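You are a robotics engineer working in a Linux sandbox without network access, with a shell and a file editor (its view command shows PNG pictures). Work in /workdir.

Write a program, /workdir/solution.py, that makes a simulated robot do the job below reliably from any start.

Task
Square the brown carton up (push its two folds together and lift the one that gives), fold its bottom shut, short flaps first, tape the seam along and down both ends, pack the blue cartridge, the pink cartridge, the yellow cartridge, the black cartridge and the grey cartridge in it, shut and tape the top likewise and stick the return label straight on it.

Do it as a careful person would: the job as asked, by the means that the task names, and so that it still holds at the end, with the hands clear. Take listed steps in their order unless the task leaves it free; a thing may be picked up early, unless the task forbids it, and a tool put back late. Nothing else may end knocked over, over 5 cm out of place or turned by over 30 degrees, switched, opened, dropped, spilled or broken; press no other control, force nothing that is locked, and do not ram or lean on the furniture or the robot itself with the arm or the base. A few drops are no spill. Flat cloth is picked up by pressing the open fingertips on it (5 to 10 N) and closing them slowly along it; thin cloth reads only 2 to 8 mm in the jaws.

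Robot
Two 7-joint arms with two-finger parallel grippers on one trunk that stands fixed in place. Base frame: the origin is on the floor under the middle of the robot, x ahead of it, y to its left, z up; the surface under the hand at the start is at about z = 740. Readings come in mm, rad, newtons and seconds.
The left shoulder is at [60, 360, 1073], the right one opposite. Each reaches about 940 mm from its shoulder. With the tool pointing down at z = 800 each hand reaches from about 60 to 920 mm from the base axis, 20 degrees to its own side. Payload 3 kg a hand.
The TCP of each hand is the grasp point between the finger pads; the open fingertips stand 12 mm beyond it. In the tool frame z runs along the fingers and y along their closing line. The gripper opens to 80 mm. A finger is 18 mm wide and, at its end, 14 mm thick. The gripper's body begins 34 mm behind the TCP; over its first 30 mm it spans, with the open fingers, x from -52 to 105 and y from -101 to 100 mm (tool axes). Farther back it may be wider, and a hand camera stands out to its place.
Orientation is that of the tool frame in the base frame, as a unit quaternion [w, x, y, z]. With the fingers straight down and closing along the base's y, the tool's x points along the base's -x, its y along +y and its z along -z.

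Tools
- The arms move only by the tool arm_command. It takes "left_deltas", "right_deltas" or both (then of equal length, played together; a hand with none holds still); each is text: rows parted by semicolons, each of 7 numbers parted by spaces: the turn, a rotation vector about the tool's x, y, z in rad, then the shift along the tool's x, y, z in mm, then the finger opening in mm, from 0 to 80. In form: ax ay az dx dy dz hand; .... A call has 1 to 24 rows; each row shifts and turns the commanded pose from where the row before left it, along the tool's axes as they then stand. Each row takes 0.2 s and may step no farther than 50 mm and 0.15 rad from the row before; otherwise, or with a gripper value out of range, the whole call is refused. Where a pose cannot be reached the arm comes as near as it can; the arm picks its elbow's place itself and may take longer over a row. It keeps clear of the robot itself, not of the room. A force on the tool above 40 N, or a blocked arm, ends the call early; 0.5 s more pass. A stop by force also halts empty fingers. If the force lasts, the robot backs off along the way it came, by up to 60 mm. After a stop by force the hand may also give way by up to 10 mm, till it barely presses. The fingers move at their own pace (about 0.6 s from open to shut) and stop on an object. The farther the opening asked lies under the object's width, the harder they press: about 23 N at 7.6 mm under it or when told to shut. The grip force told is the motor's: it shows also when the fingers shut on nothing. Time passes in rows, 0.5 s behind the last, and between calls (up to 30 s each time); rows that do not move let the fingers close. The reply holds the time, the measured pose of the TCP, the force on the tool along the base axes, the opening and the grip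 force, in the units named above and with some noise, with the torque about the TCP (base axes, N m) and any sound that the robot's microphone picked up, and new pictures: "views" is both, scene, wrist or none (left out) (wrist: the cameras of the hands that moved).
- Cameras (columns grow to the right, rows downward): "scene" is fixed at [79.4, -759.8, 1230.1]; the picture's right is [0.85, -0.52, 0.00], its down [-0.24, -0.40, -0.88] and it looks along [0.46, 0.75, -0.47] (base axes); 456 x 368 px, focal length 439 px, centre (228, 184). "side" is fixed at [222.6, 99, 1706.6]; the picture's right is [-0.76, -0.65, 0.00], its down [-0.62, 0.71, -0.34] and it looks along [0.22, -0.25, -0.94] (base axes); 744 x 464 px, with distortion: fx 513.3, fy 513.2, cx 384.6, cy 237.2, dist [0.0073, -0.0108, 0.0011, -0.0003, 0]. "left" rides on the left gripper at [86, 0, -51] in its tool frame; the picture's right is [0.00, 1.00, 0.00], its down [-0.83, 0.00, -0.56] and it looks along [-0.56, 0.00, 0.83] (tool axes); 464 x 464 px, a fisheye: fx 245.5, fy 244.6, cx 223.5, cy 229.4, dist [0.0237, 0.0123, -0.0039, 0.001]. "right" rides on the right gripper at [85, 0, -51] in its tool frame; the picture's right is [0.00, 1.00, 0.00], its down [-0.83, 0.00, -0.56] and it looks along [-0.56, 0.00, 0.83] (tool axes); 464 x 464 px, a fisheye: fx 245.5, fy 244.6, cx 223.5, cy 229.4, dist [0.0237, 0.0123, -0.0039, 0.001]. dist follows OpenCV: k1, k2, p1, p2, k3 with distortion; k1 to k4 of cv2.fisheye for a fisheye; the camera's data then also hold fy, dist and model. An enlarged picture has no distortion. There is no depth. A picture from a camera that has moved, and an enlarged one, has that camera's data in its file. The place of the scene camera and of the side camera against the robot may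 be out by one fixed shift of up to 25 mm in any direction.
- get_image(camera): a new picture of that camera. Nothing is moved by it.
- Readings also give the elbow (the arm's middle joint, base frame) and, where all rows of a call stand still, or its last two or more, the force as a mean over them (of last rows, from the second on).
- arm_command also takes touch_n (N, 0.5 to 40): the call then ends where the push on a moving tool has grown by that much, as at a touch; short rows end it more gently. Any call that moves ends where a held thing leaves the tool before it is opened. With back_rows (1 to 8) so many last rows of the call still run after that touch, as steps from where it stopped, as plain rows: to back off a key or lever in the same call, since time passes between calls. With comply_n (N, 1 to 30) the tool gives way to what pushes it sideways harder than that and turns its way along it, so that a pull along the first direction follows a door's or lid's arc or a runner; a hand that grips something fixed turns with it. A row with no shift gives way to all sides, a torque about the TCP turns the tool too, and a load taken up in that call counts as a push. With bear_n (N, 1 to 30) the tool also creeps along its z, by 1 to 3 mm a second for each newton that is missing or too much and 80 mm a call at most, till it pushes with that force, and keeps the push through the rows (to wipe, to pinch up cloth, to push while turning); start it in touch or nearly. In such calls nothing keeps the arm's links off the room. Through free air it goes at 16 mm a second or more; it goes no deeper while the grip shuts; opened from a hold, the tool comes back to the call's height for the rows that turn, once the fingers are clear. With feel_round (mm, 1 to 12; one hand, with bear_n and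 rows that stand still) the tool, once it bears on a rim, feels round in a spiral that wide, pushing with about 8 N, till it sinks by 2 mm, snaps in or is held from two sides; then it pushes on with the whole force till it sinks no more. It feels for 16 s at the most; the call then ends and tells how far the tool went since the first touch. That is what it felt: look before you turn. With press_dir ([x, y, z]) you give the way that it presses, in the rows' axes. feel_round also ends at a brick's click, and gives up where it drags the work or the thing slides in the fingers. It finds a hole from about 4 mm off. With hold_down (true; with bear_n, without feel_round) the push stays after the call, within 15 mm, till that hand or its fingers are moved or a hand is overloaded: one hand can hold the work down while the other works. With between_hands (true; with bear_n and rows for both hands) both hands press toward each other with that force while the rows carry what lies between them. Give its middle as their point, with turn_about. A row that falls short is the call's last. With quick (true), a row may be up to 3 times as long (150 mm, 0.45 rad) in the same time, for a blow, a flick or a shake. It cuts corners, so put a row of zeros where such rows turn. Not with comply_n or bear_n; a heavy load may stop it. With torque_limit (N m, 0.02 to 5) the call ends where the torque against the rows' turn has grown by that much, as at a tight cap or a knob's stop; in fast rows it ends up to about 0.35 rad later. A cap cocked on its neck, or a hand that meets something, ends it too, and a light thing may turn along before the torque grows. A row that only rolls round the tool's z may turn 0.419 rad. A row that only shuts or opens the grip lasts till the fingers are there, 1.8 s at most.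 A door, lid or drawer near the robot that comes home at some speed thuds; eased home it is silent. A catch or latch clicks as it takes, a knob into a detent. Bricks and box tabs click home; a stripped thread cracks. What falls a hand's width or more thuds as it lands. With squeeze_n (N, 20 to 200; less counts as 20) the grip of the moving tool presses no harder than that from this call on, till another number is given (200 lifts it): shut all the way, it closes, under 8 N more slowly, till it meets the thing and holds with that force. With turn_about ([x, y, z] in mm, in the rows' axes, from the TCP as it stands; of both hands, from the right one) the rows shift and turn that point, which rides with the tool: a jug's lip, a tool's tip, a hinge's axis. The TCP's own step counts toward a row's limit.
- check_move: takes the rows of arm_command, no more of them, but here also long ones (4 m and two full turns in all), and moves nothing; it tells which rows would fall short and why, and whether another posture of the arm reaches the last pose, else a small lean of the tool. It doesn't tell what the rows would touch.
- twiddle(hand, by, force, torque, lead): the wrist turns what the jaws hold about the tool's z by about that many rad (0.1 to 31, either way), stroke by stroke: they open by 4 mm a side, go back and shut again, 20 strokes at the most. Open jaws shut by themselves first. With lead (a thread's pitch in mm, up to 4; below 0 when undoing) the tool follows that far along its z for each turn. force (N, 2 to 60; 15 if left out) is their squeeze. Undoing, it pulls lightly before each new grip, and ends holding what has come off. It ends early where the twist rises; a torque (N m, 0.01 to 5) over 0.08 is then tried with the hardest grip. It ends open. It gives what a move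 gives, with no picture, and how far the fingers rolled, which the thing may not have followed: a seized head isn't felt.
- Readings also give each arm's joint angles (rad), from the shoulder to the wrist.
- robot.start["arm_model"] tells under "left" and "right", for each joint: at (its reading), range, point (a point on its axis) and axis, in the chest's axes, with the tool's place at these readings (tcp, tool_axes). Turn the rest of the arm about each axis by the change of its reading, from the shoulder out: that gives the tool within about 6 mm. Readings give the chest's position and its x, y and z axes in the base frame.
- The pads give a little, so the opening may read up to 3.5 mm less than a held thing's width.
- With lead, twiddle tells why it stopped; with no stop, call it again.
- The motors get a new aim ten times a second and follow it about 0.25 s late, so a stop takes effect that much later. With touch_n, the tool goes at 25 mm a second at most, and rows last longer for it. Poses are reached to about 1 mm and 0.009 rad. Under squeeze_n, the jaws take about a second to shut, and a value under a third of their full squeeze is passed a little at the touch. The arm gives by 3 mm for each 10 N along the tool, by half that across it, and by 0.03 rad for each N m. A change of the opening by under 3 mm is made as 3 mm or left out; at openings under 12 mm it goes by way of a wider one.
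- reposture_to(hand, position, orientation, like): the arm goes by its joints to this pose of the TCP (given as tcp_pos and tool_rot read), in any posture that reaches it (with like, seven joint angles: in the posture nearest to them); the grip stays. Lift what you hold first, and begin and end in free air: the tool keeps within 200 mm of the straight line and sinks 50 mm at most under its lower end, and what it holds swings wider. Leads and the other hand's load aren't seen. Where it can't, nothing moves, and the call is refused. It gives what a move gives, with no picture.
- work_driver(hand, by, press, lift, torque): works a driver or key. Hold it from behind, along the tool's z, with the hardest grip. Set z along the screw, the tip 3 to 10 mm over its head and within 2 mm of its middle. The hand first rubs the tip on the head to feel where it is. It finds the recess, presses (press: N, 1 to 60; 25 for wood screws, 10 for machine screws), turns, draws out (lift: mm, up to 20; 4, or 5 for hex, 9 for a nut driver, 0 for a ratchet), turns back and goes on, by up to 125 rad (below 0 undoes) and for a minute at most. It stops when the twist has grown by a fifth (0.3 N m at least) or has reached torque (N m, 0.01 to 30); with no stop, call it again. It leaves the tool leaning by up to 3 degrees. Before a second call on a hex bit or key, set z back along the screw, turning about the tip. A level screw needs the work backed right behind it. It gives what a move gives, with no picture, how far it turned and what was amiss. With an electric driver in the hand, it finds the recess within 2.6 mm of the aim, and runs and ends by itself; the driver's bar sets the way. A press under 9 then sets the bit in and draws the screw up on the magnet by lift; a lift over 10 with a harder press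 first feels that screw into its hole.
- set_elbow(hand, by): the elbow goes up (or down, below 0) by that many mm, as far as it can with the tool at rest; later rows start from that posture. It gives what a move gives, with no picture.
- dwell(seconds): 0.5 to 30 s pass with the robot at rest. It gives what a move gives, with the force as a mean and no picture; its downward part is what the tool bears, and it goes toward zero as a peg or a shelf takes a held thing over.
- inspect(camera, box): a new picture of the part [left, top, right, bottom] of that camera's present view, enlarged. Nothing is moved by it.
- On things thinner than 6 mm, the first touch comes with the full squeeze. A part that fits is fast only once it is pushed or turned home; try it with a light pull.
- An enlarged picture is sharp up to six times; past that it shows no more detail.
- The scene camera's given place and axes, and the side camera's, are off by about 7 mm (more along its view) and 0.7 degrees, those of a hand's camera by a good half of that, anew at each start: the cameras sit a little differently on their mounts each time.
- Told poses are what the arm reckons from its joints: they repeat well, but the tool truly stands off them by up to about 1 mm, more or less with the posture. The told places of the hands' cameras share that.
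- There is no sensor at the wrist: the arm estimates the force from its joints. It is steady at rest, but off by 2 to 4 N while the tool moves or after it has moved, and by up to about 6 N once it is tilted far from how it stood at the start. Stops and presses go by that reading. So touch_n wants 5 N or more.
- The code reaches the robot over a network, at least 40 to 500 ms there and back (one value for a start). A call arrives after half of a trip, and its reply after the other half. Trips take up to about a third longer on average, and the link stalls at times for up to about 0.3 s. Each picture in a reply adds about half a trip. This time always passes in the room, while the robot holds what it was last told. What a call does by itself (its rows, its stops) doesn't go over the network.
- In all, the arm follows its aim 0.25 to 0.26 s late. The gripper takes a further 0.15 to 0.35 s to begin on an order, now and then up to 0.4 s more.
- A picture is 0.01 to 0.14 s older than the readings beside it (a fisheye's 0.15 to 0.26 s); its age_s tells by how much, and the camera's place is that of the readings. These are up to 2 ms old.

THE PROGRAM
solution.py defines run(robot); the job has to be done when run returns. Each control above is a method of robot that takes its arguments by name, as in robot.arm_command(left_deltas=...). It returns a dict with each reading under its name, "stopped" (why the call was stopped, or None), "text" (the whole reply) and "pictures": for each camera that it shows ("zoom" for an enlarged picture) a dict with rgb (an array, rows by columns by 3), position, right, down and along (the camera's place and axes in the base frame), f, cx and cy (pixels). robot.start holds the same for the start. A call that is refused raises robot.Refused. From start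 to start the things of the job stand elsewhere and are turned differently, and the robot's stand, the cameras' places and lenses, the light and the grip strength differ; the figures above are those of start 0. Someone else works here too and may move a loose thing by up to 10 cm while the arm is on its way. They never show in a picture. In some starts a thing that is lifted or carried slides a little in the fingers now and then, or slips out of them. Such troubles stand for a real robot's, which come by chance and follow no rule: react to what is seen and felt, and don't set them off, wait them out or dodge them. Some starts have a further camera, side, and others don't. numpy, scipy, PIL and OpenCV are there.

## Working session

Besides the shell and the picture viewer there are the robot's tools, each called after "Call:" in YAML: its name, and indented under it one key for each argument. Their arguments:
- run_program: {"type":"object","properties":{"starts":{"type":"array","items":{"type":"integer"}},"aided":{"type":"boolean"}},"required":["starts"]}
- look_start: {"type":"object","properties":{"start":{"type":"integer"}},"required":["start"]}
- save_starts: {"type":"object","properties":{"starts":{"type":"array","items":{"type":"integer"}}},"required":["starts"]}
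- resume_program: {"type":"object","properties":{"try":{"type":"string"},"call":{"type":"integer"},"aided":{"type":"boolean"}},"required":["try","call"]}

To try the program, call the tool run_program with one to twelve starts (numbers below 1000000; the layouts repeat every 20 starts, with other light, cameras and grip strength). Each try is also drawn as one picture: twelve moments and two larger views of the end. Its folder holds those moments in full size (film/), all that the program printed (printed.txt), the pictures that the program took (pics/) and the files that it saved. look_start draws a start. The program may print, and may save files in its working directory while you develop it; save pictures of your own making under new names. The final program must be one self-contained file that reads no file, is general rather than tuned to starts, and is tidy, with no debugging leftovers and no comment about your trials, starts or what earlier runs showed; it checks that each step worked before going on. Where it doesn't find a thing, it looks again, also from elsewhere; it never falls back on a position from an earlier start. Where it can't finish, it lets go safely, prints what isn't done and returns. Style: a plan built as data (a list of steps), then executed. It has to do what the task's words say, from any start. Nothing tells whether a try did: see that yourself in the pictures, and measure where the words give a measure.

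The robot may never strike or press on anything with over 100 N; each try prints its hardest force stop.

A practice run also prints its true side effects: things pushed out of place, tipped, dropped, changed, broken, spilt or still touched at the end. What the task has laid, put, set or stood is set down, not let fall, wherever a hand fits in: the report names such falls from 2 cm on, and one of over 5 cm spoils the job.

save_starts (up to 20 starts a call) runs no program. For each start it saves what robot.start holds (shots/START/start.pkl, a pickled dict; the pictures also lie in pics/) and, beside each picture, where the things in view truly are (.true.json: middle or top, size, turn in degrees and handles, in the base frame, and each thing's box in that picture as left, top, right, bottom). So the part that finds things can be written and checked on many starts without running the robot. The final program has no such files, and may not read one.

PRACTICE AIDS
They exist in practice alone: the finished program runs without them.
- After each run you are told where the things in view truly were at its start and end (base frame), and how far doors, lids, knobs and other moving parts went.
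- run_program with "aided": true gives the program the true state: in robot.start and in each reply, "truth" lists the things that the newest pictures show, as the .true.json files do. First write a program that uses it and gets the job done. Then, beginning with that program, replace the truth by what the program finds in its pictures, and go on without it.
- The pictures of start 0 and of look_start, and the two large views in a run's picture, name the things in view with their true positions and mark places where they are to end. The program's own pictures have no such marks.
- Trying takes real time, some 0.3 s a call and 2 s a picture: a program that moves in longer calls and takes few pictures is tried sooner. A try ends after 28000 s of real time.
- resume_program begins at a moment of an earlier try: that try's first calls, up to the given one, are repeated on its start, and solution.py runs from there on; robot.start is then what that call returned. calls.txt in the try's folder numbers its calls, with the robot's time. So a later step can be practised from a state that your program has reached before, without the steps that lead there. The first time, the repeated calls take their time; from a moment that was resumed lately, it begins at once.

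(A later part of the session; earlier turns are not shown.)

```bash
cd /workdir; wc -l src/*.py
```

```text
   175 src/a_base.py
   214 src/b_arms.py
   629 src/c_eyes.py
   197 src/d_poses.py
   612 src/e_job.py
    32 src/f_run.py
    17 src/t_truth.py
   129 src/z_dev.py
  2005 total
```

```bash
cd /workdir; cat src/a_base.py src/b_arms.py
```

```text
"""Square up a flat carton, tape its bottom, pack five cartridges, tape its top and label it.

Lengths are in mm, angles in degrees and forces in N, all in the robot's base frame.
"""
import itertools
from collections import Counter, namedtuple

import cv2
import numpy as np
from scipy.optimize import least_squares
from scipy.spatial.transform import Rotation

# ------------------------------------------------------------------ sizes

TABLE = 740.0
SAFE = TABLE + 330                  # a hand at this height clears everything on the table
LENGTH, WIDTH, DEPTH = 220.0, 150.0, 102.0      # the carton between its creases
CARD, FLAP = 3.5, 75.0              # thickness of the card, length of a flap
RIM_INVERTED = TABLE + FLAP + DEPTH     # creases of the upper long flaps, bottom up
RIM_UPRIGHT = TABLE + CARD + DEPTH - 2      # the same, standing on its shut bottom
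FLOOR = TABLE + 2 * CARD            # inside the upright carton
SHORT_DROP = 4.0                    # the short flaps are creased this much lower
CARTRIDGE = np.array([84.0, 24.0, 40.0])
STICKER = np.array([6.5, 0.0, 0.0]), np.array([61.0, 24.0, 31.0])      # middle and size, on both sides of it
CHIP = np.array([-31.0, 0.0, 0.0]), np.array([12.0, 12.0, 40.0])        # the same, on its top
HANDLE = 20.0                       # width of the top of the tape gun's handle
LABEL = np.array([100.0, 64.0])
LABEL_HEIGHT = TABLE + 75           # of the label in its feeder
TIP = 12.0                          # the fingertips stand this far beyond the TCP
FINGER = 14.0                       # thickness of a fingertip
WRIST = 210.0, 88.0                 # the wrist's middle lies this far behind the TCP and off the tool's axis
REACH = 700.0                       # from the shoulder to the wrist's middle
CAMERA = np.array([86.0, 0.0, -51.0])       # in the tool frame
CAMERA_TILT = 34.0                  # its view leans this far from the fingers toward the tool's -x
COLOURS = ('blue', 'pink', 'yellow', 'black', 'grey')
ATTEMPTS = 4                        # at any one step
HANDS = ('left', 'right')
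SIDE = {'left': -1, 'right': 1}
PARKED = {'left': np.array([480, 400, SAFE + 20]), 'right': np.array([400, -650, SAFE + 20])}
X, Y, Z = np.eye(3)


class Trouble(Exception):
    """A step did not work."""


def require(condition, complaint):
    if not condition:
        raise Trouble(complaint)


# ------------------------------------------------------------------ geometry

def sin(angle):
    return np.sin(np.radians(angle))


def cos(angle):
    return np.cos(np.radians(angle))


def wrap(angle, period=360):
    return (angle + period / 2) % period - period / 2


def unit(vector):
    return np.asarray(vector, float) / np.linalg.norm(vector)


def heading(yaw):
    return np.array([cos(yaw), sin(yaw), 0.0])


def yaw_of(vector):
    return np.degrees(np.arctan2(vector[1], vector[0]))


def turn(axis, angle):
    return Rotation.from_rotvec(unit(axis) * np.radians(angle)).as_matrix()


def rotation_vector(matrix):
    return Rotation.from_matrix(matrix).as_rotvec()


def axes(z, x):
    """Orientation with the given z axis and its x axis as near to x as can be."""
    z = unit(z)
    y = unit(np.cross(z, x))
    return np.column_stack([np.cross(y, z), y, z])


def leaning(toward, tilt, x):
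    """Orientation of a hand that points down and leans its wrist toward a direction."""
    return axes(-Z * cos(tilt) - toward * sin(tilt), x)


def sweep(start, end, step):
    return np.linspace(start, end, int(np.ceil(abs(end - start) / step)) + 1)


class Place(namedtuple('Place', 'x y yaw')):
    """A place on the table with its axes: u along the yaw and w to the left of it."""

    @property
    def u(self):
        return heading(self.yaw)

    @property
    def w(self):
        return heading(self.yaw + 90)

    def at(self, u=0.0, w=0.0, z=0.0):
        return np.array([self.x, self.y, z]) + self.u * u + self.w * w

    def shifted(self, u=0.0, w=0.0, yaw=0.0):
        return Place(*self.at(u, w)[:2], self.yaw + yaw)

    def toward(self, other, share):
        return Place(*(a + (b - a) * share for a, b in zip(self, other)))

    def distance(self, other):
        return np.hypot(self.x - other.x, self.y - other.y)

    def near(self, other, distance, angle):
        return self.distance(other) < distance and abs(wrap(self.yaw - other.yaw)) < angle


class Pose(namedtuple('Pose', 'p R grip')):
    """Position, orientation and opening of a hand."""

    def moved(self, shift):
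        return self._replace(p=self.p + shift)

    def raised(self, height):
        return self.moved(Z * max(0.0, height - self.p[2]))

    def opened(self, grip):
        return self._replace(grip=grip)

    def point(self, local):
        return self.p + self.R @ local


class Block(namedtuple('Block', 'p R size')):
    """Middle, axes and size of a square block."""

    def corners(self):
        return self.p + (np.array(list(itertools.product((-0.5, 0.5), repeat=3))) * self.size) @ self.R.T

    def distances(self, points):
        beyond = np.abs((points - self.p) @ self.R) - self.size / 2
        return np.linalg.norm(np.maximum(beyond, 0), axis=1) + np.minimum(beyond.max(1), 0)


def standing(place, length, width, low, high):
    return Block(place.at(z=(low + high) / 2), turn(Z, place.yaw), np.array([length, width, high - low]))


def pose_with(local, point, R, grip):
    """The pose that puts a point given in the tool frame on a point in the room."""
    return Pose(point - R @ np.asarray(local, float), R, grip)


def tips_on(point, R, grip, normal):
    """The pose in which both fingertips touch a surface with their edges on both sides of a point."""
    edge = -8 * np.clip(normal @ R[:, 0] / 0.15, -1, 1)
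    return pose_with((edge, 0, TIP - 1), point, R, grip)


def by_hand(pairs):
    """Turn a list of {hand: pose} into {hand: list of poses}."""
    return {hand: [pair[hand] for pair in pairs] for hand in pairs[0]}


# ------------------------------------------------------------------ arms

class Kinematics:
    """Chooses postures of one arm that stay away from its joint limits."""

    def __init__(self, model, chest):
        self.rest = np.array(model['at'])
        self.points = np.array(model['point']) + chest
        self.axes = np.array([unit(axis) for axis in model['axis']])
        self.tcp = np.array(model['tcp']) + chest
        self.tool = np.array(model['tool_axes']).T
        self.low, self.high = np.array(model['range']).T
        self.skew = np.array([np.cross(np.eye(3), axis) for axis in self.axes])

    def forward(self, q):
        """Tool position and orientation, joint points and joint axes for a stack of postures."""
        angle = (q - self.rest)[..., None, None]
        turns = np.eye(3) + np.sin(angle) * self.skew + (1 - np.cos(angle)) * (self.skew @ self.skew)
        R, shift, points, directions = np.tile(np.eye(3), (len(q), 1, 1)), np.zeros((len(q), 3)), [], []
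        for i, point in enumerate(self.points):
            points.append(R @ point + shift)
            directions.append(R @ self.axes[i])
            R = R @ turns[:, i]
            shift = points[-1] - R @ point
        return R @ self.tcp + shift, R @ self.tool, np.stack(points, 1), np.stack(directions, 1)

    def strain(self, q):
        """How awkward the postures are, and the gradient of that."""
        near = np.maximum(0, 0.6 - (q - self.low)) - np.maximum(0, 0.6 - (self.high - q))
        gradient = -6 * near
        gradient[:, 2] += 0.4 * q[:, 2]
        return 3 * (near ** 2).sum(1) + 0.2 * q[:, 2] ** 2, gradient

    def solve(self, pose, q, rounds):
        for k in range(rounds):
            p, R, points, directions = self.forward(q)
            error = np.c_[(pose.p - p) / 300, rotation_vector(pose.R @ R.transpose(0, 2, 1))]
            Jt = np.concatenate([np.cross(directions, p[:, None] - points) / 300, directions], 2)
            J = Jt.transpose(0, 2, 1)
            inverse = Jt @ np.linalg.inv(J @ Jt + 1e-3 * np.eye(6))
            step = inverse @ error[..., None]
            if k < rounds - 4:
                step -= 0.25 * (np.eye(7) - inverse @ J) @ self.strain(q)[1][..., None]
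            step = step[..., 0]
            step *= np.minimum(1, 0.4 / (np.abs(step).max(1, keepdims=True) + 1e-9))
            q = np.clip(q + step, self.low + 0.02, self.high - 0.02)
        return q, self.strain(q)[0] + 100 * np.linalg.norm(error, axis=1)

    def posture(self, poses):
        """The best posture in which to begin a path, and the worst strain along the path."""
        wrist = poses[0].point(-200 * Z) - self.points[0]
        swing = np.arctan2(wrist[1], wrist[0]) * self.axes[0, 2]
        seeds = [[swing, 0.3, 0, 2, bend, 1.2, roll] for bend in (-1.3, 0, 1.3) for roll in (-2.6, -0.8, 1.0)]
        first, worst = self.solve(poses[0], np.array(seeds), 40)
        q = first
        for pose in poses[1:]:
            q, strain = self.solve(pose, q, 16)
            worst = np.maximum(worst, strain)
        return first[worst.argmin()], worst.min()


class Arms:
    """Moves the hands through poses and keeps track of what they were told."""

    def __init__(self, robot):
        self.robot = robot
        self.reading = robot.start
        chest = np.array(robot.start['chest position'], float)
        self.kinematics = {hand: Kinematics(robot.start['arm_model'][hand], chest) for hand in HANDS}
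        self.aim = {hand: self.pose(hand) for hand in HANDS}

    def pose(self, hand):
        quaternion = np.roll(self.reading[hand + '_tool_rot'], -1)
        return Pose(np.array(self.reading[hand + '_tcp_pos'], float),
                    Rotation.from_quat(quaternion).as_matrix(), self.width(hand))

    def width(self, hand):
        return float(np.clip(self.reading[hand + '_grip_width'], 0, 80))

    def force(self, hand):
        return np.array(self.reading[hand + '_wrist_force'], float)

    def shoulder(self, hand):
        return self.kinematics[hand].points[0]

    def strain(self, **paths):
        return max(self.kinematics[hand].posture(path)[1] for hand, path in paths.items())

    def rows(self, paths, step, swing):
        """Cut the paths into rows of equal count for all hands."""
        rows = {hand: [] for hand in paths}
        now = {hand: self.aim[hand] for hand in paths}
        for goals in zip(*paths.values()):
            goals = dict(zip(paths, goals))
            turns = {hand: rotation_vector(now[hand].R.T @ goals[hand].R) for hand in paths}
            count = int(np.ceil(max(max(np.linalg.norm(goals[hand].p - now[hand].p) / step,
                                        np.linalg.norm(turns[hand]) / swing, 1) for hand in paths)))
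            for hand, goal in goals.items():
                R, part = now[hand].R, turns[hand] / count
                for _ in range(count):
                    rows[hand].append([*part, *R.T @ (goal.p - now[hand].p) / count, goal.grip])
                    R = R @ Rotation.from_rotvec(part).as_matrix()
            now = goals
        return rows

    def move(self, step=40, swing=0.14, hold=0, touch=None, slack=6, **paths):
        """Move one hand or both through poses. With touch, tell whether they met something."""
        paths = {hand: [path] if isinstance(path, Pose) else list(path) for hand, path in paths.items()}
        rows = self.rows(paths, step, swing)
        for hand, path in paths.items():
            rows[hand] += [[0] * 6 + [path[-1].grip]] * hold
        options = {'touch_n': touch} if touch else {}
        for i in range(0, len(rows[hand]), 24):
            text = {hand + '_deltas': ';'.join(' '.join('%.5f' % v for v in row) for row in rows[hand][i:i + 24])
                    for hand in paths}
            self.reading = self.robot.arm_command(views='none', **text, **options)
            if self.reading['stopped']:
                for hand in HANDS:
                    grip = rows[hand][i][-1] if hand in paths else self.aim[hand].grip
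                    self.aim[hand] = self.pose(hand).opened(grip)
                require(touch and 'as much as was asked' in self.reading['stopped'], self.reading['stopped'])
                return True
        for hand, path in paths.items():
            self.aim[hand] = path[-1]
        short = [hand for hand in paths if self.shortfall(hand) > slack]
        require(not short, 'the %s hand fell short of its pose' % ' and the '.join(short))
        return False

    def shortfall(self, hand):
        """How far a hand is from its aim, beyond what it gives under load. Its aim follows if it is far."""
        pose, aim = self.pose(hand), self.aim[hand]
        give = np.linalg.norm(self.force(hand))
        miss = max(np.linalg.norm(pose.p - aim.p) - 0.5 * give,
                   75 * np.linalg.norm(rotation_vector(pose.R.T @ aim.R)) - 0.25 * give)
        if miss > 6:
            self.aim[hand] = pose.opened(aim.grip)
        return miss

    def shift(self, shift, *hands, **options):
        return self.move(**{hand: self.aim[hand].moved(shift) for hand in hands}, **options)

    def wait(self, seconds):
        self.reading = self.robot.dwell(seconds=seconds)

    def grip(self, hand, opening):
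        self.move(**{hand: self.aim[hand].opened(opening)}, hold=4)
        return self.width(hand)

    def within_reach(self, hand, pose):
        """The pose, drawn toward the shoulder as far as it has to be for the arm to reach it with ease."""
        for _ in range(40):
            arm = pose.point(-WRIST[0] * Z) - self.shoulder(hand)
            along = arm @ pose.R[:, 2]
            if np.hypot(along, np.sqrt(arm @ arm - along ** 2) - WRIST[1]) < REACH:
                break
            pose = pose.moved(-5 * unit(arm * [1, 1, 0]))
        return pose

    def climb(self, hand, pose, height):
        """The way up from a pose to a height."""
        return [self.within_reach(hand, pose.raised(z)) for z in np.linspace(pose.p[2], height, 5)[1:]]

    def rise(self, *hands, height=SAFE):
        low = {hand: self.climb(hand, self.aim[hand], height) for hand in hands if self.aim[hand].p[2] < height - 1}
        if low:
            self.move(**low, step=48, slack=80)

    def swing_to(self, hand, pose, posture):
        """Go by the joints to a pose, in a posture like the given one. Tell whether there is a way."""
        quaternion = np.roll(Rotation.from_matrix(pose.R).as_quat(), 1)
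        grip = self.aim[hand].grip
        try:
            self.reading = self.robot.reposture_to(hand=hand, position=pose.p.tolist(),
                                                   orientation=quaternion.tolist(), like=posture.tolist())
        except self.robot.Refused:
            return False
        if self.reading['stopped']:
            self.aim[hand] = self.pose(hand).opened(grip)
            raise Trouble(self.reading['stopped'])
        self.aim[hand] = pose.opened(grip)
        return self.shortfall(hand) <= 6

    def travel(self, hand, pose, then):
        """Swing to a pose in a posture that suits the poses that follow; break a wide swing halfway."""
        kinematics = self.kinematics[hand]
        posture, _ = kinematics.posture([pose, *then[::max(1, len(then) // 8)], then[-1]])
        halfway = (posture + self.reading[hand + '_joint angles']) / 2
        p, R = (part[0] for part in kinematics.forward(halfway[None])[:2])
        middle = (self.aim[hand].p + pose.p) / 2
        if np.linalg.norm(p - middle) > 160 or p[2] < min(self.aim[hand].p[2], pose.p[2]) - 35:
            self.swing_to(hand, self.within_reach(hand, Pose(p + (middle - p) / 3, R, 0).raised(middle[2])), halfway)
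        return self.swing_to(hand, pose, posture)

    def bring(self, height=SAFE, **paths):
        """Bring the hands through free air to the beginnings of their paths, but no lower than height."""
        self.rise(*paths, height=height)
        goals = {hand: self.within_reach(hand, path[0].raised(height)) for hand, path in paths.items()}
        waiting = list(paths)
        for aside in (0, 0, 80, 80, 160, 160):
            waiting = [hand for hand in waiting
                       if not self.travel(hand, goals[hand].moved(-SIDE[hand] * aside * Y), paths[hand])]
        require(not waiting, 'there is no way for the %s hand' % ' and the '.join(waiting))
        if any(np.linalg.norm(self.aim[hand].p - goal.p) > 1 for hand, goal in goals.items()):
            self.move(**goals, slack=60)

    def approach(self, height=SAFE, **paths):
        """Bring the hands over the beginnings of their paths and down onto them."""
        self.bring(height, **paths)
        self.move(**{hand: self.climb(hand, path[0], height)[-2::-1] + path[:1] for hand, path in paths.items()},
                  step=30, hold=1)

    def park(self, *hands):
        homes = {hand: Pose(PARKED[hand], axes(-Z, -X), self.aim[hand].grip) for hand in hands}
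        self.bring(**{hand: [home] for hand, home in homes.items() if np.linalg.norm(self.aim[hand].p - home.p) > 1})
```

```bash
cd /workdir; cat src/e_job.py | head -330
```

```text
# ------------------------------------------------------------------ the job

class Job:
    """The steps of the job. Each looks before it acts and checks afterwards; each may be tried again."""

    def __init__(self, robot):
        self.arms = Arms(robot)
        self.eyes = Eyes(robot, self.arms)
        self.carton = None          # as it was seen last
        self.seen = None            # the arms' reading at that time
        self.hopes = []             # what it may have become since
        self.put_back = None        # how to get rid of what a hand holds
        self.gun = None             # where the gun lies, if that is known
        self.overturned = False     # whether it lies on its wrong side
        self.grasp = GUN_GRASP      # the right hand in the gun's frame
        self.loose = {}             # the cartridges that are still to be packed, by colour
        self.shown = {}             # how much of each colour the carton showed before that cartridge was taken
        self.misses = []            # pinches that did not work
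        self.rows = {-1: 0, 1: 0}   # widths of the cartridges along the two long walls
        self.gap = {-1: WIDTH / 2, 1: WIDTH / 2}        # how far the room between them reaches toward each wall

    def look(self):
        if self.seen is not self.arms.reading:
            self.carton = self.eyes.carton([*self.hopes, self.carton], self.gun)
            self.seen, self.hopes = self.arms.reading, []
        return self.carton

    def let_go(self):
        """Set down what is held and take both hands up and away."""
        arms = self.arms
        put_back, self.put_back = self.put_back, None
        if put_back:
            put_back()
        for hand in HANDS:
            if arms.aim[hand].grip < 12:
                arms.grip(hand, arms.width(hand) + 14)
        arms.rise(*HANDS)
        arms.park(*HANDS)

    def part_hands(self):
        left, right = (self.arms.aim[hand] for hand in HANDS)
        apart = 22 * unit((left.p - right.p) * [1, 1, 0])
        self.arms.move(left=left.moved(apart), right=right.moved(-apart), step=6, slack=30)

    def find_gun(self):
        """Find the gun and see which of its sides is up. If there is no telling where it is, look from afar first."""
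        def match(views, spot):
            gun = match_gun(views, spot, gun_shape)
            self.overturned = not gun
            return gun or match_gun(views, spot, overturned_gun_shape)

        guess, self.gun = self.gun, None
        if not guess:
            spot = Place(self.carton.middle.x + 80, self.carton.middle.y - 180, 0)
            views = self.eyes.scan('right', [looking(spot.shifted(w=w), 20, 480, 0) for w in (-130, 130)])
            guess = rough_place(views, green, gun_shape, spot, TABLE + 44, 420, range(-180, 180, 8))
            guess = match(views[:1], guess) or match(views[1:], guess) or guess
        self.gun = self.eyes.find('tape gun', 'right', guess, lambda gun: [gun_lying(gun, GUN_GRASP, 170).opened(80)],
                                  match)

    def around(self, colour):
        """The things that stand near a cartridge."""
        return [feeder_block(self.feeder)] + [other for name, other in self.loose.items() if other and name != colour]

    def note_cartridge(self, views, colour, spot, reach):
        cartridge = match_cartridge(views, colour, spot, reach, self.around(colour))
        self.loose[colour] = cartridge or self.loose[colour]
        return cartridge and Place(*cartridge.p[:2], 0)

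    def find_cartridge(self, colour):
        """Find a cartridge, and see how those next to it lie."""
        def match(views, spot):
            for name, other in self.loose.items():
                if name != colour and other and spot.distance(Place(*other.p)) < 95:
                    self.note_cartridge(views, name, Place(*other.p[:2], 0), 30)
            return self.note_cartridge(views, colour, spot, 90)

        guess = Place(*self.loose[colour].p[:2], 0) if self.loose[colour] else self.tray
        self.loose[colour] = None
        self.eyes.find(colour + ' cartridge', self.packer, guess,
                       lambda spot: from_above(self.packer, spot), match, near=45)

    def survey(self):
        views = self.eyes.survey()
        flat = Carton(Place(550, -250, -90), None, 1, 0, 0, 0, 0)
        middle = rough_place(views['right'][1::2], brown, lambda place: flat.centred(place).shape(),
                             flat.place, TABLE + 8, 420, range(-180, 0, 6))
        self.carton = flat.centred(middle)
        self.feeder = rough_place(views['left'], navy, lambda place: [feeder_block(place).corners()],
                                  Place(550, 200, 0), TABLE + 50, 320, range(-45, 45, 6))
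        bright = [rough_place(views['left'][-1:], ink, cartridge_shape, Place(550, 50, 0), TABLE + 40, 320,
                              range(-180, 0, 15)) for ink in (blue, pink, yellow)]
        self.tray = Place(*np.median(bright, 0)[:2], 0)
        self.loose = dict.fromkeys(COLOURS)
        row = [self.note_cartridge(views['left'][1::2], colour, self.tray, 200) for colour in COLOURS]
        require(sum(map(bool, row)) > 2, 'the cartridges are not to be seen')
        self.gun = match_gun(views['right'][-1:], Place(middle.x, middle.y - 330, 0), gun_shape)
        if not self.gun:
            self.find_gun()
        self.gun_home = self.gun
        self.left_limit = min(place.y for place in row if place) - 58
        self.right_limit = max(self.gun.at(u, w)[1] + radius for u, w, radius in GUN_OUTLINE)
        edge = table_edge(views['right'][-1], middle)
        spot = max(edge.x + 135, 435), self.left_limit - 240
        self.spot = Place(*spot, 0.6 * yaw_of(spot) - 90)
        self.packer = 'left' if self.spot.distance(Place(*self.arms.shoulder('left'))) < 750 else 'right'

    def centre_flat(self):
        arms, flat = self.arms, self.look().middle
        goal = Place(self.spot.x, (self.left_limit + self.right_limit) / 2 + 5, -90)
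        self.hopes = [self.carton.centred(goal)]
        way = [pressing_flat(flat.toward(goal, share), -2.5) for share in np.linspace(0, 1, 6)]
        arms.approach(**by_hand([pressing_flat(flat, 15), *way]))
        arms.move(**way[0], step=4, hold=2)
        arms.move(**by_hand(way[1:]), step=15, swing=0.05)
        arms.move(**pressing_flat(goal, 60))
        require(self.look().middle.near(goal, 12, 6), 'the flat carton did not slide along')

    def square(self):
        arms, flat = self.arms, self.look().place.shifted(WIDTH / 2)
        if self.carton.shear > 15:
            return
        self.hopes = [self.carton._replace(shear=30).centred(flat)]
        squeezes = {2: 23, 7: 23, 12: 20, 20: 14, 30: 10, 40: 7, 50: 6, 60: 5, 70: 5, 80: 5}
        opening = [between_folds(flat, angle, squeeze) for angle, squeeze in squeezes.items()]
        arms.approach(**by_hand([between_folds(flat, 2, -13), *opening]))
        self.put_back = self.part_hands
        arms.move(**opening[0], step=3, hold=2)
        arms.move(**opening[1], step=2, hold=1)
        arms.move(**by_hand(opening[2:]), step=6, hold=2)
        arms.move(**by_hand([between_folds(flat, angle, 0) for angle in (70, 60, 50, 40, 32, 25)]), step=10)
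        self.put_back = None
        arms.move(**between_folds(flat, 25, -16))
        require(self.look().shear > 15, 'the fold did not give')

    def overfold(self):
        """Fold the walls well past square, since the card springs back."""
        arms, tube = self.arms, self.look()
        if tube.shear > 72:
            return

        def crease(angle):
            return fold_line(angle) - WIDTH * cos(angle)

        flat, low = tube.place.shifted(LENGTH / 2 - crease(tube.shear)), tube.shear - 5
        self.hopes = [tube._replace(place=flat.shifted(crease(85) + 10 - LENGTH / 2), shear=82)]
        rising = [{'left': backstop(flat, angle, 0), 'right': astride_fold(flat, crease(angle), angle, 0)}
                  for angle in sweep(low, 85, 8)]
        presses = {92: 4.5, 100: 5.5, 110: 6, 120: 4, 128: 2, 135: 0}
        over = [astride_fold(flat, crease(85), angle, press) for angle, press in presses.items()]
        presses = {120: 1, 110: 3, 100: 4, 90: 4, 84: 1}
        back = [astride_fold(flat, crease(85) + 10, angle, press) for angle, press in presses.items()]
        start = {'left': backstop(flat, low, -10),
                 'right': astride_fold(flat, crease(low), low, 0, 45)}
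        arms.approach(left=[start['left'].moved(Z * 40), rising[-1]['left']], right=[start['right'].moved(Z * 50), *over])
        arms.move(**start, step=10)
        arms.move(**by_hand(rising[:1] * 3))
        arms.move(**by_hand(rising), step=5, hold=1)
        arms.move(right=astride_fold(flat, crease(85), 85, 5), step=3, hold=1)
        arms.shift(flat.u * -12, 'left', step=4)
        arms.shift(flat.u * -110 + Z * 200, 'left')
        arms.move(right=over, step=5)
        arms.wait(4)
        arms.move(right=back, step=6, hold=2)
        arms.shift(Z * 15 + flat.u * 8, 'right', step=3)
        require(self.look().shear > 72, 'the walls sprang back')

    def stand_up(self):
        if self.look().rim:
            return
        self.slide_to(Place(self.spot.x, min(-210, self.left_limit - 140), -90))
        arms, tube = self.arms, self.carton
        goal = self.spot if self.packer == 'left' else tube.middle
        self.hopes = [tube._replace(place=goal, rim=RIM_INVERTED)]
        pinch, way = standing_up(tube.place, tube.shear, goal, 'left', 20)
        ready = pinch.moved(-45 * pinch.R[:, 2]).opened(40)

        def set_down():
            arms.shift(Z * -40, 'left', step=3, touch=6)
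            arms.grip('left', 30)
            arms.shift(-30 * arms.aim['left'].R[:, 2], 'left')

        arms.park('right')
        arms.approach(left=[ready, *way])
        self.put_back = set_down
        arms.move(left=pinch.opened(40), step=12)
        require(1.5 < arms.grip('left', 0) < 6, 'the flap is not between the fingers')
        arms.move(left=way, step=25, swing=0.1)
        self.put_back = None
        set_down()
        require(self.look().rim, 'the carton does not stand')

    def fold_short(self):
        self.slide_to(self.spot)
        arms, (box, rim, shear) = self.arms, self.carton[:3]
        self.hopes = [self.carton.with_flaps(short=88)]
        way = [on_short_flaps(box, rim, np.interp(angle, [30, 90], [shear, 90]), angle) for angle in sweep(0, 156, 8)]
        arms.approach(**by_hand([on_short_flaps(box, rim, shear, 0, gap=20), *way]))
        arms.move(**by_hand(way), step=8)
        arms.wait(6)
        arms.move(**by_hand(way[:7:-1]), step=12)
        carton = self.look()
        require(min(carton.left, carton.right) > 40, 'a short flap stands up again')

    def fold_long(self):
        self.slide_to(self.spot)
        arms, carton = self.arms, self.carton
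        box, rim, start = carton.place, carton.rim, min(carton.near, carton.far)
        self.hopes = [carton.with_flaps(long=38)]
        way = [on_long_flaps(box, rim, angle) for angle in sweep(start, 99, 8)]
        arms.approach(**by_hand([on_long_flaps(box, rim, start, gap=15), *way]))
        arms.move(**by_hand(way), step=7)
        arms.wait(10)
        arms.move(**by_hand([on_long_flaps(box, rim, angle) for angle in sweep(90, 15, 10)]), step=12)
        carton = self.look()
        require(min(carton.near, carton.far) > 22, 'a long flap stands up again')

    def working_yaw(self, point):
        """Which way the wrist has to lie from the gun that hangs head down at a point, for its butt to clear the arm."""
        offset = point - self.arms.shoulder('right')
        return yaw_of(offset) - np.interp(np.hypot(*offset[:2]), [370, 430, 480, 530, 580], [55, 64, 73, 95, 115])

    def taping_place(self):
        """Where the carton has to stand for the right arm to run the gun over it and down both ends."""
        place = self.spot._replace(y=np.clip(-330, self.gun_home.at(54)[1] + 258, self.left_limit - 140))
        return place._replace(yaw=self.working_yaw(place.at()) - 90)

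    def slide_to(self, goal):
        """Slide and turn the carton on the table between both hands, unless it is there already."""
        arms, carton = self.arms, self.look()
        if carton.middle.near(goal, 22, 7):
            return
        self.hopes = [carton.centred(goal)]
        height = carton.rim - 26 if carton.rim else TABLE + CARD + 0.8 * WIDTH * sin(carton.shear)
        offset = 0 if carton.rim else 0.3 * WIDTH * cos(carton.shear)
        places = [carton.middle.toward(goal, share).shifted(offset) for share in np.linspace(0, 1, 9)]
        flaps = {True: min(carton.left, carton.right), False: min(carton.near, carton.far)}
        tilts = {ends: 42 if carton.rim and angle < 25 else 15 for ends, angle in flaps.items()
                 if ends or carton.rim and angle > 25}
        ways = {ends: [squeezing(place, height, -2.5, ends, tilt) for place in places] for ends, tilt in tilts.items()}
        ends = min(ways, key=lambda ends: arms.strain(**by_hand(ways[ends][::4])))
        arms.approach(**by_hand([squeezing(places[0], height, 18, ends, tilts[ends]), *ways[ends]]))
        self.put_back = self.part_hands
        arms.move(**ways[ends][0], step=5, hold=2)
        arms.move(**by_hand(ways[ends]), step=20, swing=0.1, hold=2)
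        self.put_back = None
        arms.move(**squeezing(places[-1], height, 20, ends, tilts[ends]), step=6)
        require(self.look().middle.near(goal, 22, 7), 'the carton did not slide along')

    def close_on_handle(self, grasp):
        arms = self.arms
        arms.move(right=grasp.moved(Z * 50).opened(45))
        require(not arms.move(right=grasp.opened(45), step=5, touch=8), 'the fingers met the gun on their way down')
        require(17 < arms.grip('right', 0) < 26, 'the handle is not between the fingers')

    def release_handle(self):
        arms = self.arms
        arms.shift(Z * -40, 'right', step=3, touch=6)
        arms.grip('right', 45)
        arms.shift(Z * 50, 'right', step=15)

    def turn_gun_over(self):
        arms = self.arms
        places = [self.gun_home.shifted(a) for a in (0, 40, 80)]
        place = min(places, key=lambda place: arms.strain(right=tipping_gun(place)))
        way, high = tipping_gun(place), self.carton.rim + 330

        def lay():
            if arms.grip('right', 0) > 10:
                above = [arms.within_reach('right', pose.raised(high)) for pose in (arms.aim['right'], way[0])]
                arms.move(right=above, step=14, swing=0.06, slack=300)
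                arms.approach(high, right=way)
                arms.move(right=way[1:], step=12, swing=0.08)
                self.release_handle()
                self.gun = place

        self.close_on_handle(on_butt(self.gun, -42, 20, -10))
        self.put_back, self.gun = lay, None
        arms.shift(Z * 280, 'right', step=12, slack=60)
        lay()
        self.put_back = None
        self.find_gun()
        require(not self.overturned, 'the gun still lies on its wrong side')

    def gun_way(self, place):
        aloft = self.taping_place().at(z=TABLE + 450) - Y * 260
        return gun_raising(place, self.grasp, aloft, self.working_yaw(aloft))

    def pick_gun_up(self):
        arms = self.arms
        arms.park('left')
        self.find_gun()
        carton = standing(self.carton.place, LENGTH + 2 * CARD, WIDTH + 2 * CARD, TABLE, self.carton.rim + 40)
        hand = on_butt(self.gun, -42, 20, -10) if self.overturned else gun_lying(self.gun, GUN_GRASP)
        if carton.distances(hand_outline(hand)).min() < 5:
            self.slide_to(Place(self.spot.x, self.left_limit - 130, -90))
            arms.park('left')
            self.find_gun()
        if self.overturned:
            self.turn_gun_over()
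        self.close_on_handle(gun_lying(self.gun, GUN_GRASP))
        self.put_back, self.grasp = self.lay_gun_down, GUN_GRASP
        way, self.gun = self.gun_way(self.gun), None
        arms.move(right=way[0], step=6)
        arms.move(right=way[1:], step=14, swing=0.06, slack=100)
        require(self.gun_sits_well(), 'the gun has slipped')

    def take_gun(self):
        self.slide_to(self.taping_place())
        self.pick_gun_up()
        require(self.carton.place.near(self.taping_place(), 22, 7), 'the carton had to make way for the gun')

    def gun_sits_well(self):
        """Note how the gun has turned between the fingers, and tell whether it can still be worked."""
        droop = np.clip(gun_droop(self.eyes.view('right'), self.arms.pose('right')), -10, 22)
        self.grasp = self.grasp._replace(R=leaning(-X, droop, -X))
        return 17 < self.arms.width('right') < 26 and -10 < droop < 12

    def tape(self):
        """Shut the long flaps and tape them together, then run the tape up one end, along and down the other."""
        arms, carton = self.arms, self.carton
        box, rim, start = carton.place, carton.rim, min(carton.near, carton.far, 74)
        self.hopes = [carton.with_flaps(short=90, long=90)]

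        def poses(stations):
            return [gun_working(box, rim, self.grasp, *station) for station in stations]

        def run(*stations, step, swing=0.14):
            arms.move(right=poses(stations), step=step, swing=swing, hold=2)
            require(17 < arms.width('right') < 27, 'the gun has turned in the fingers')
```

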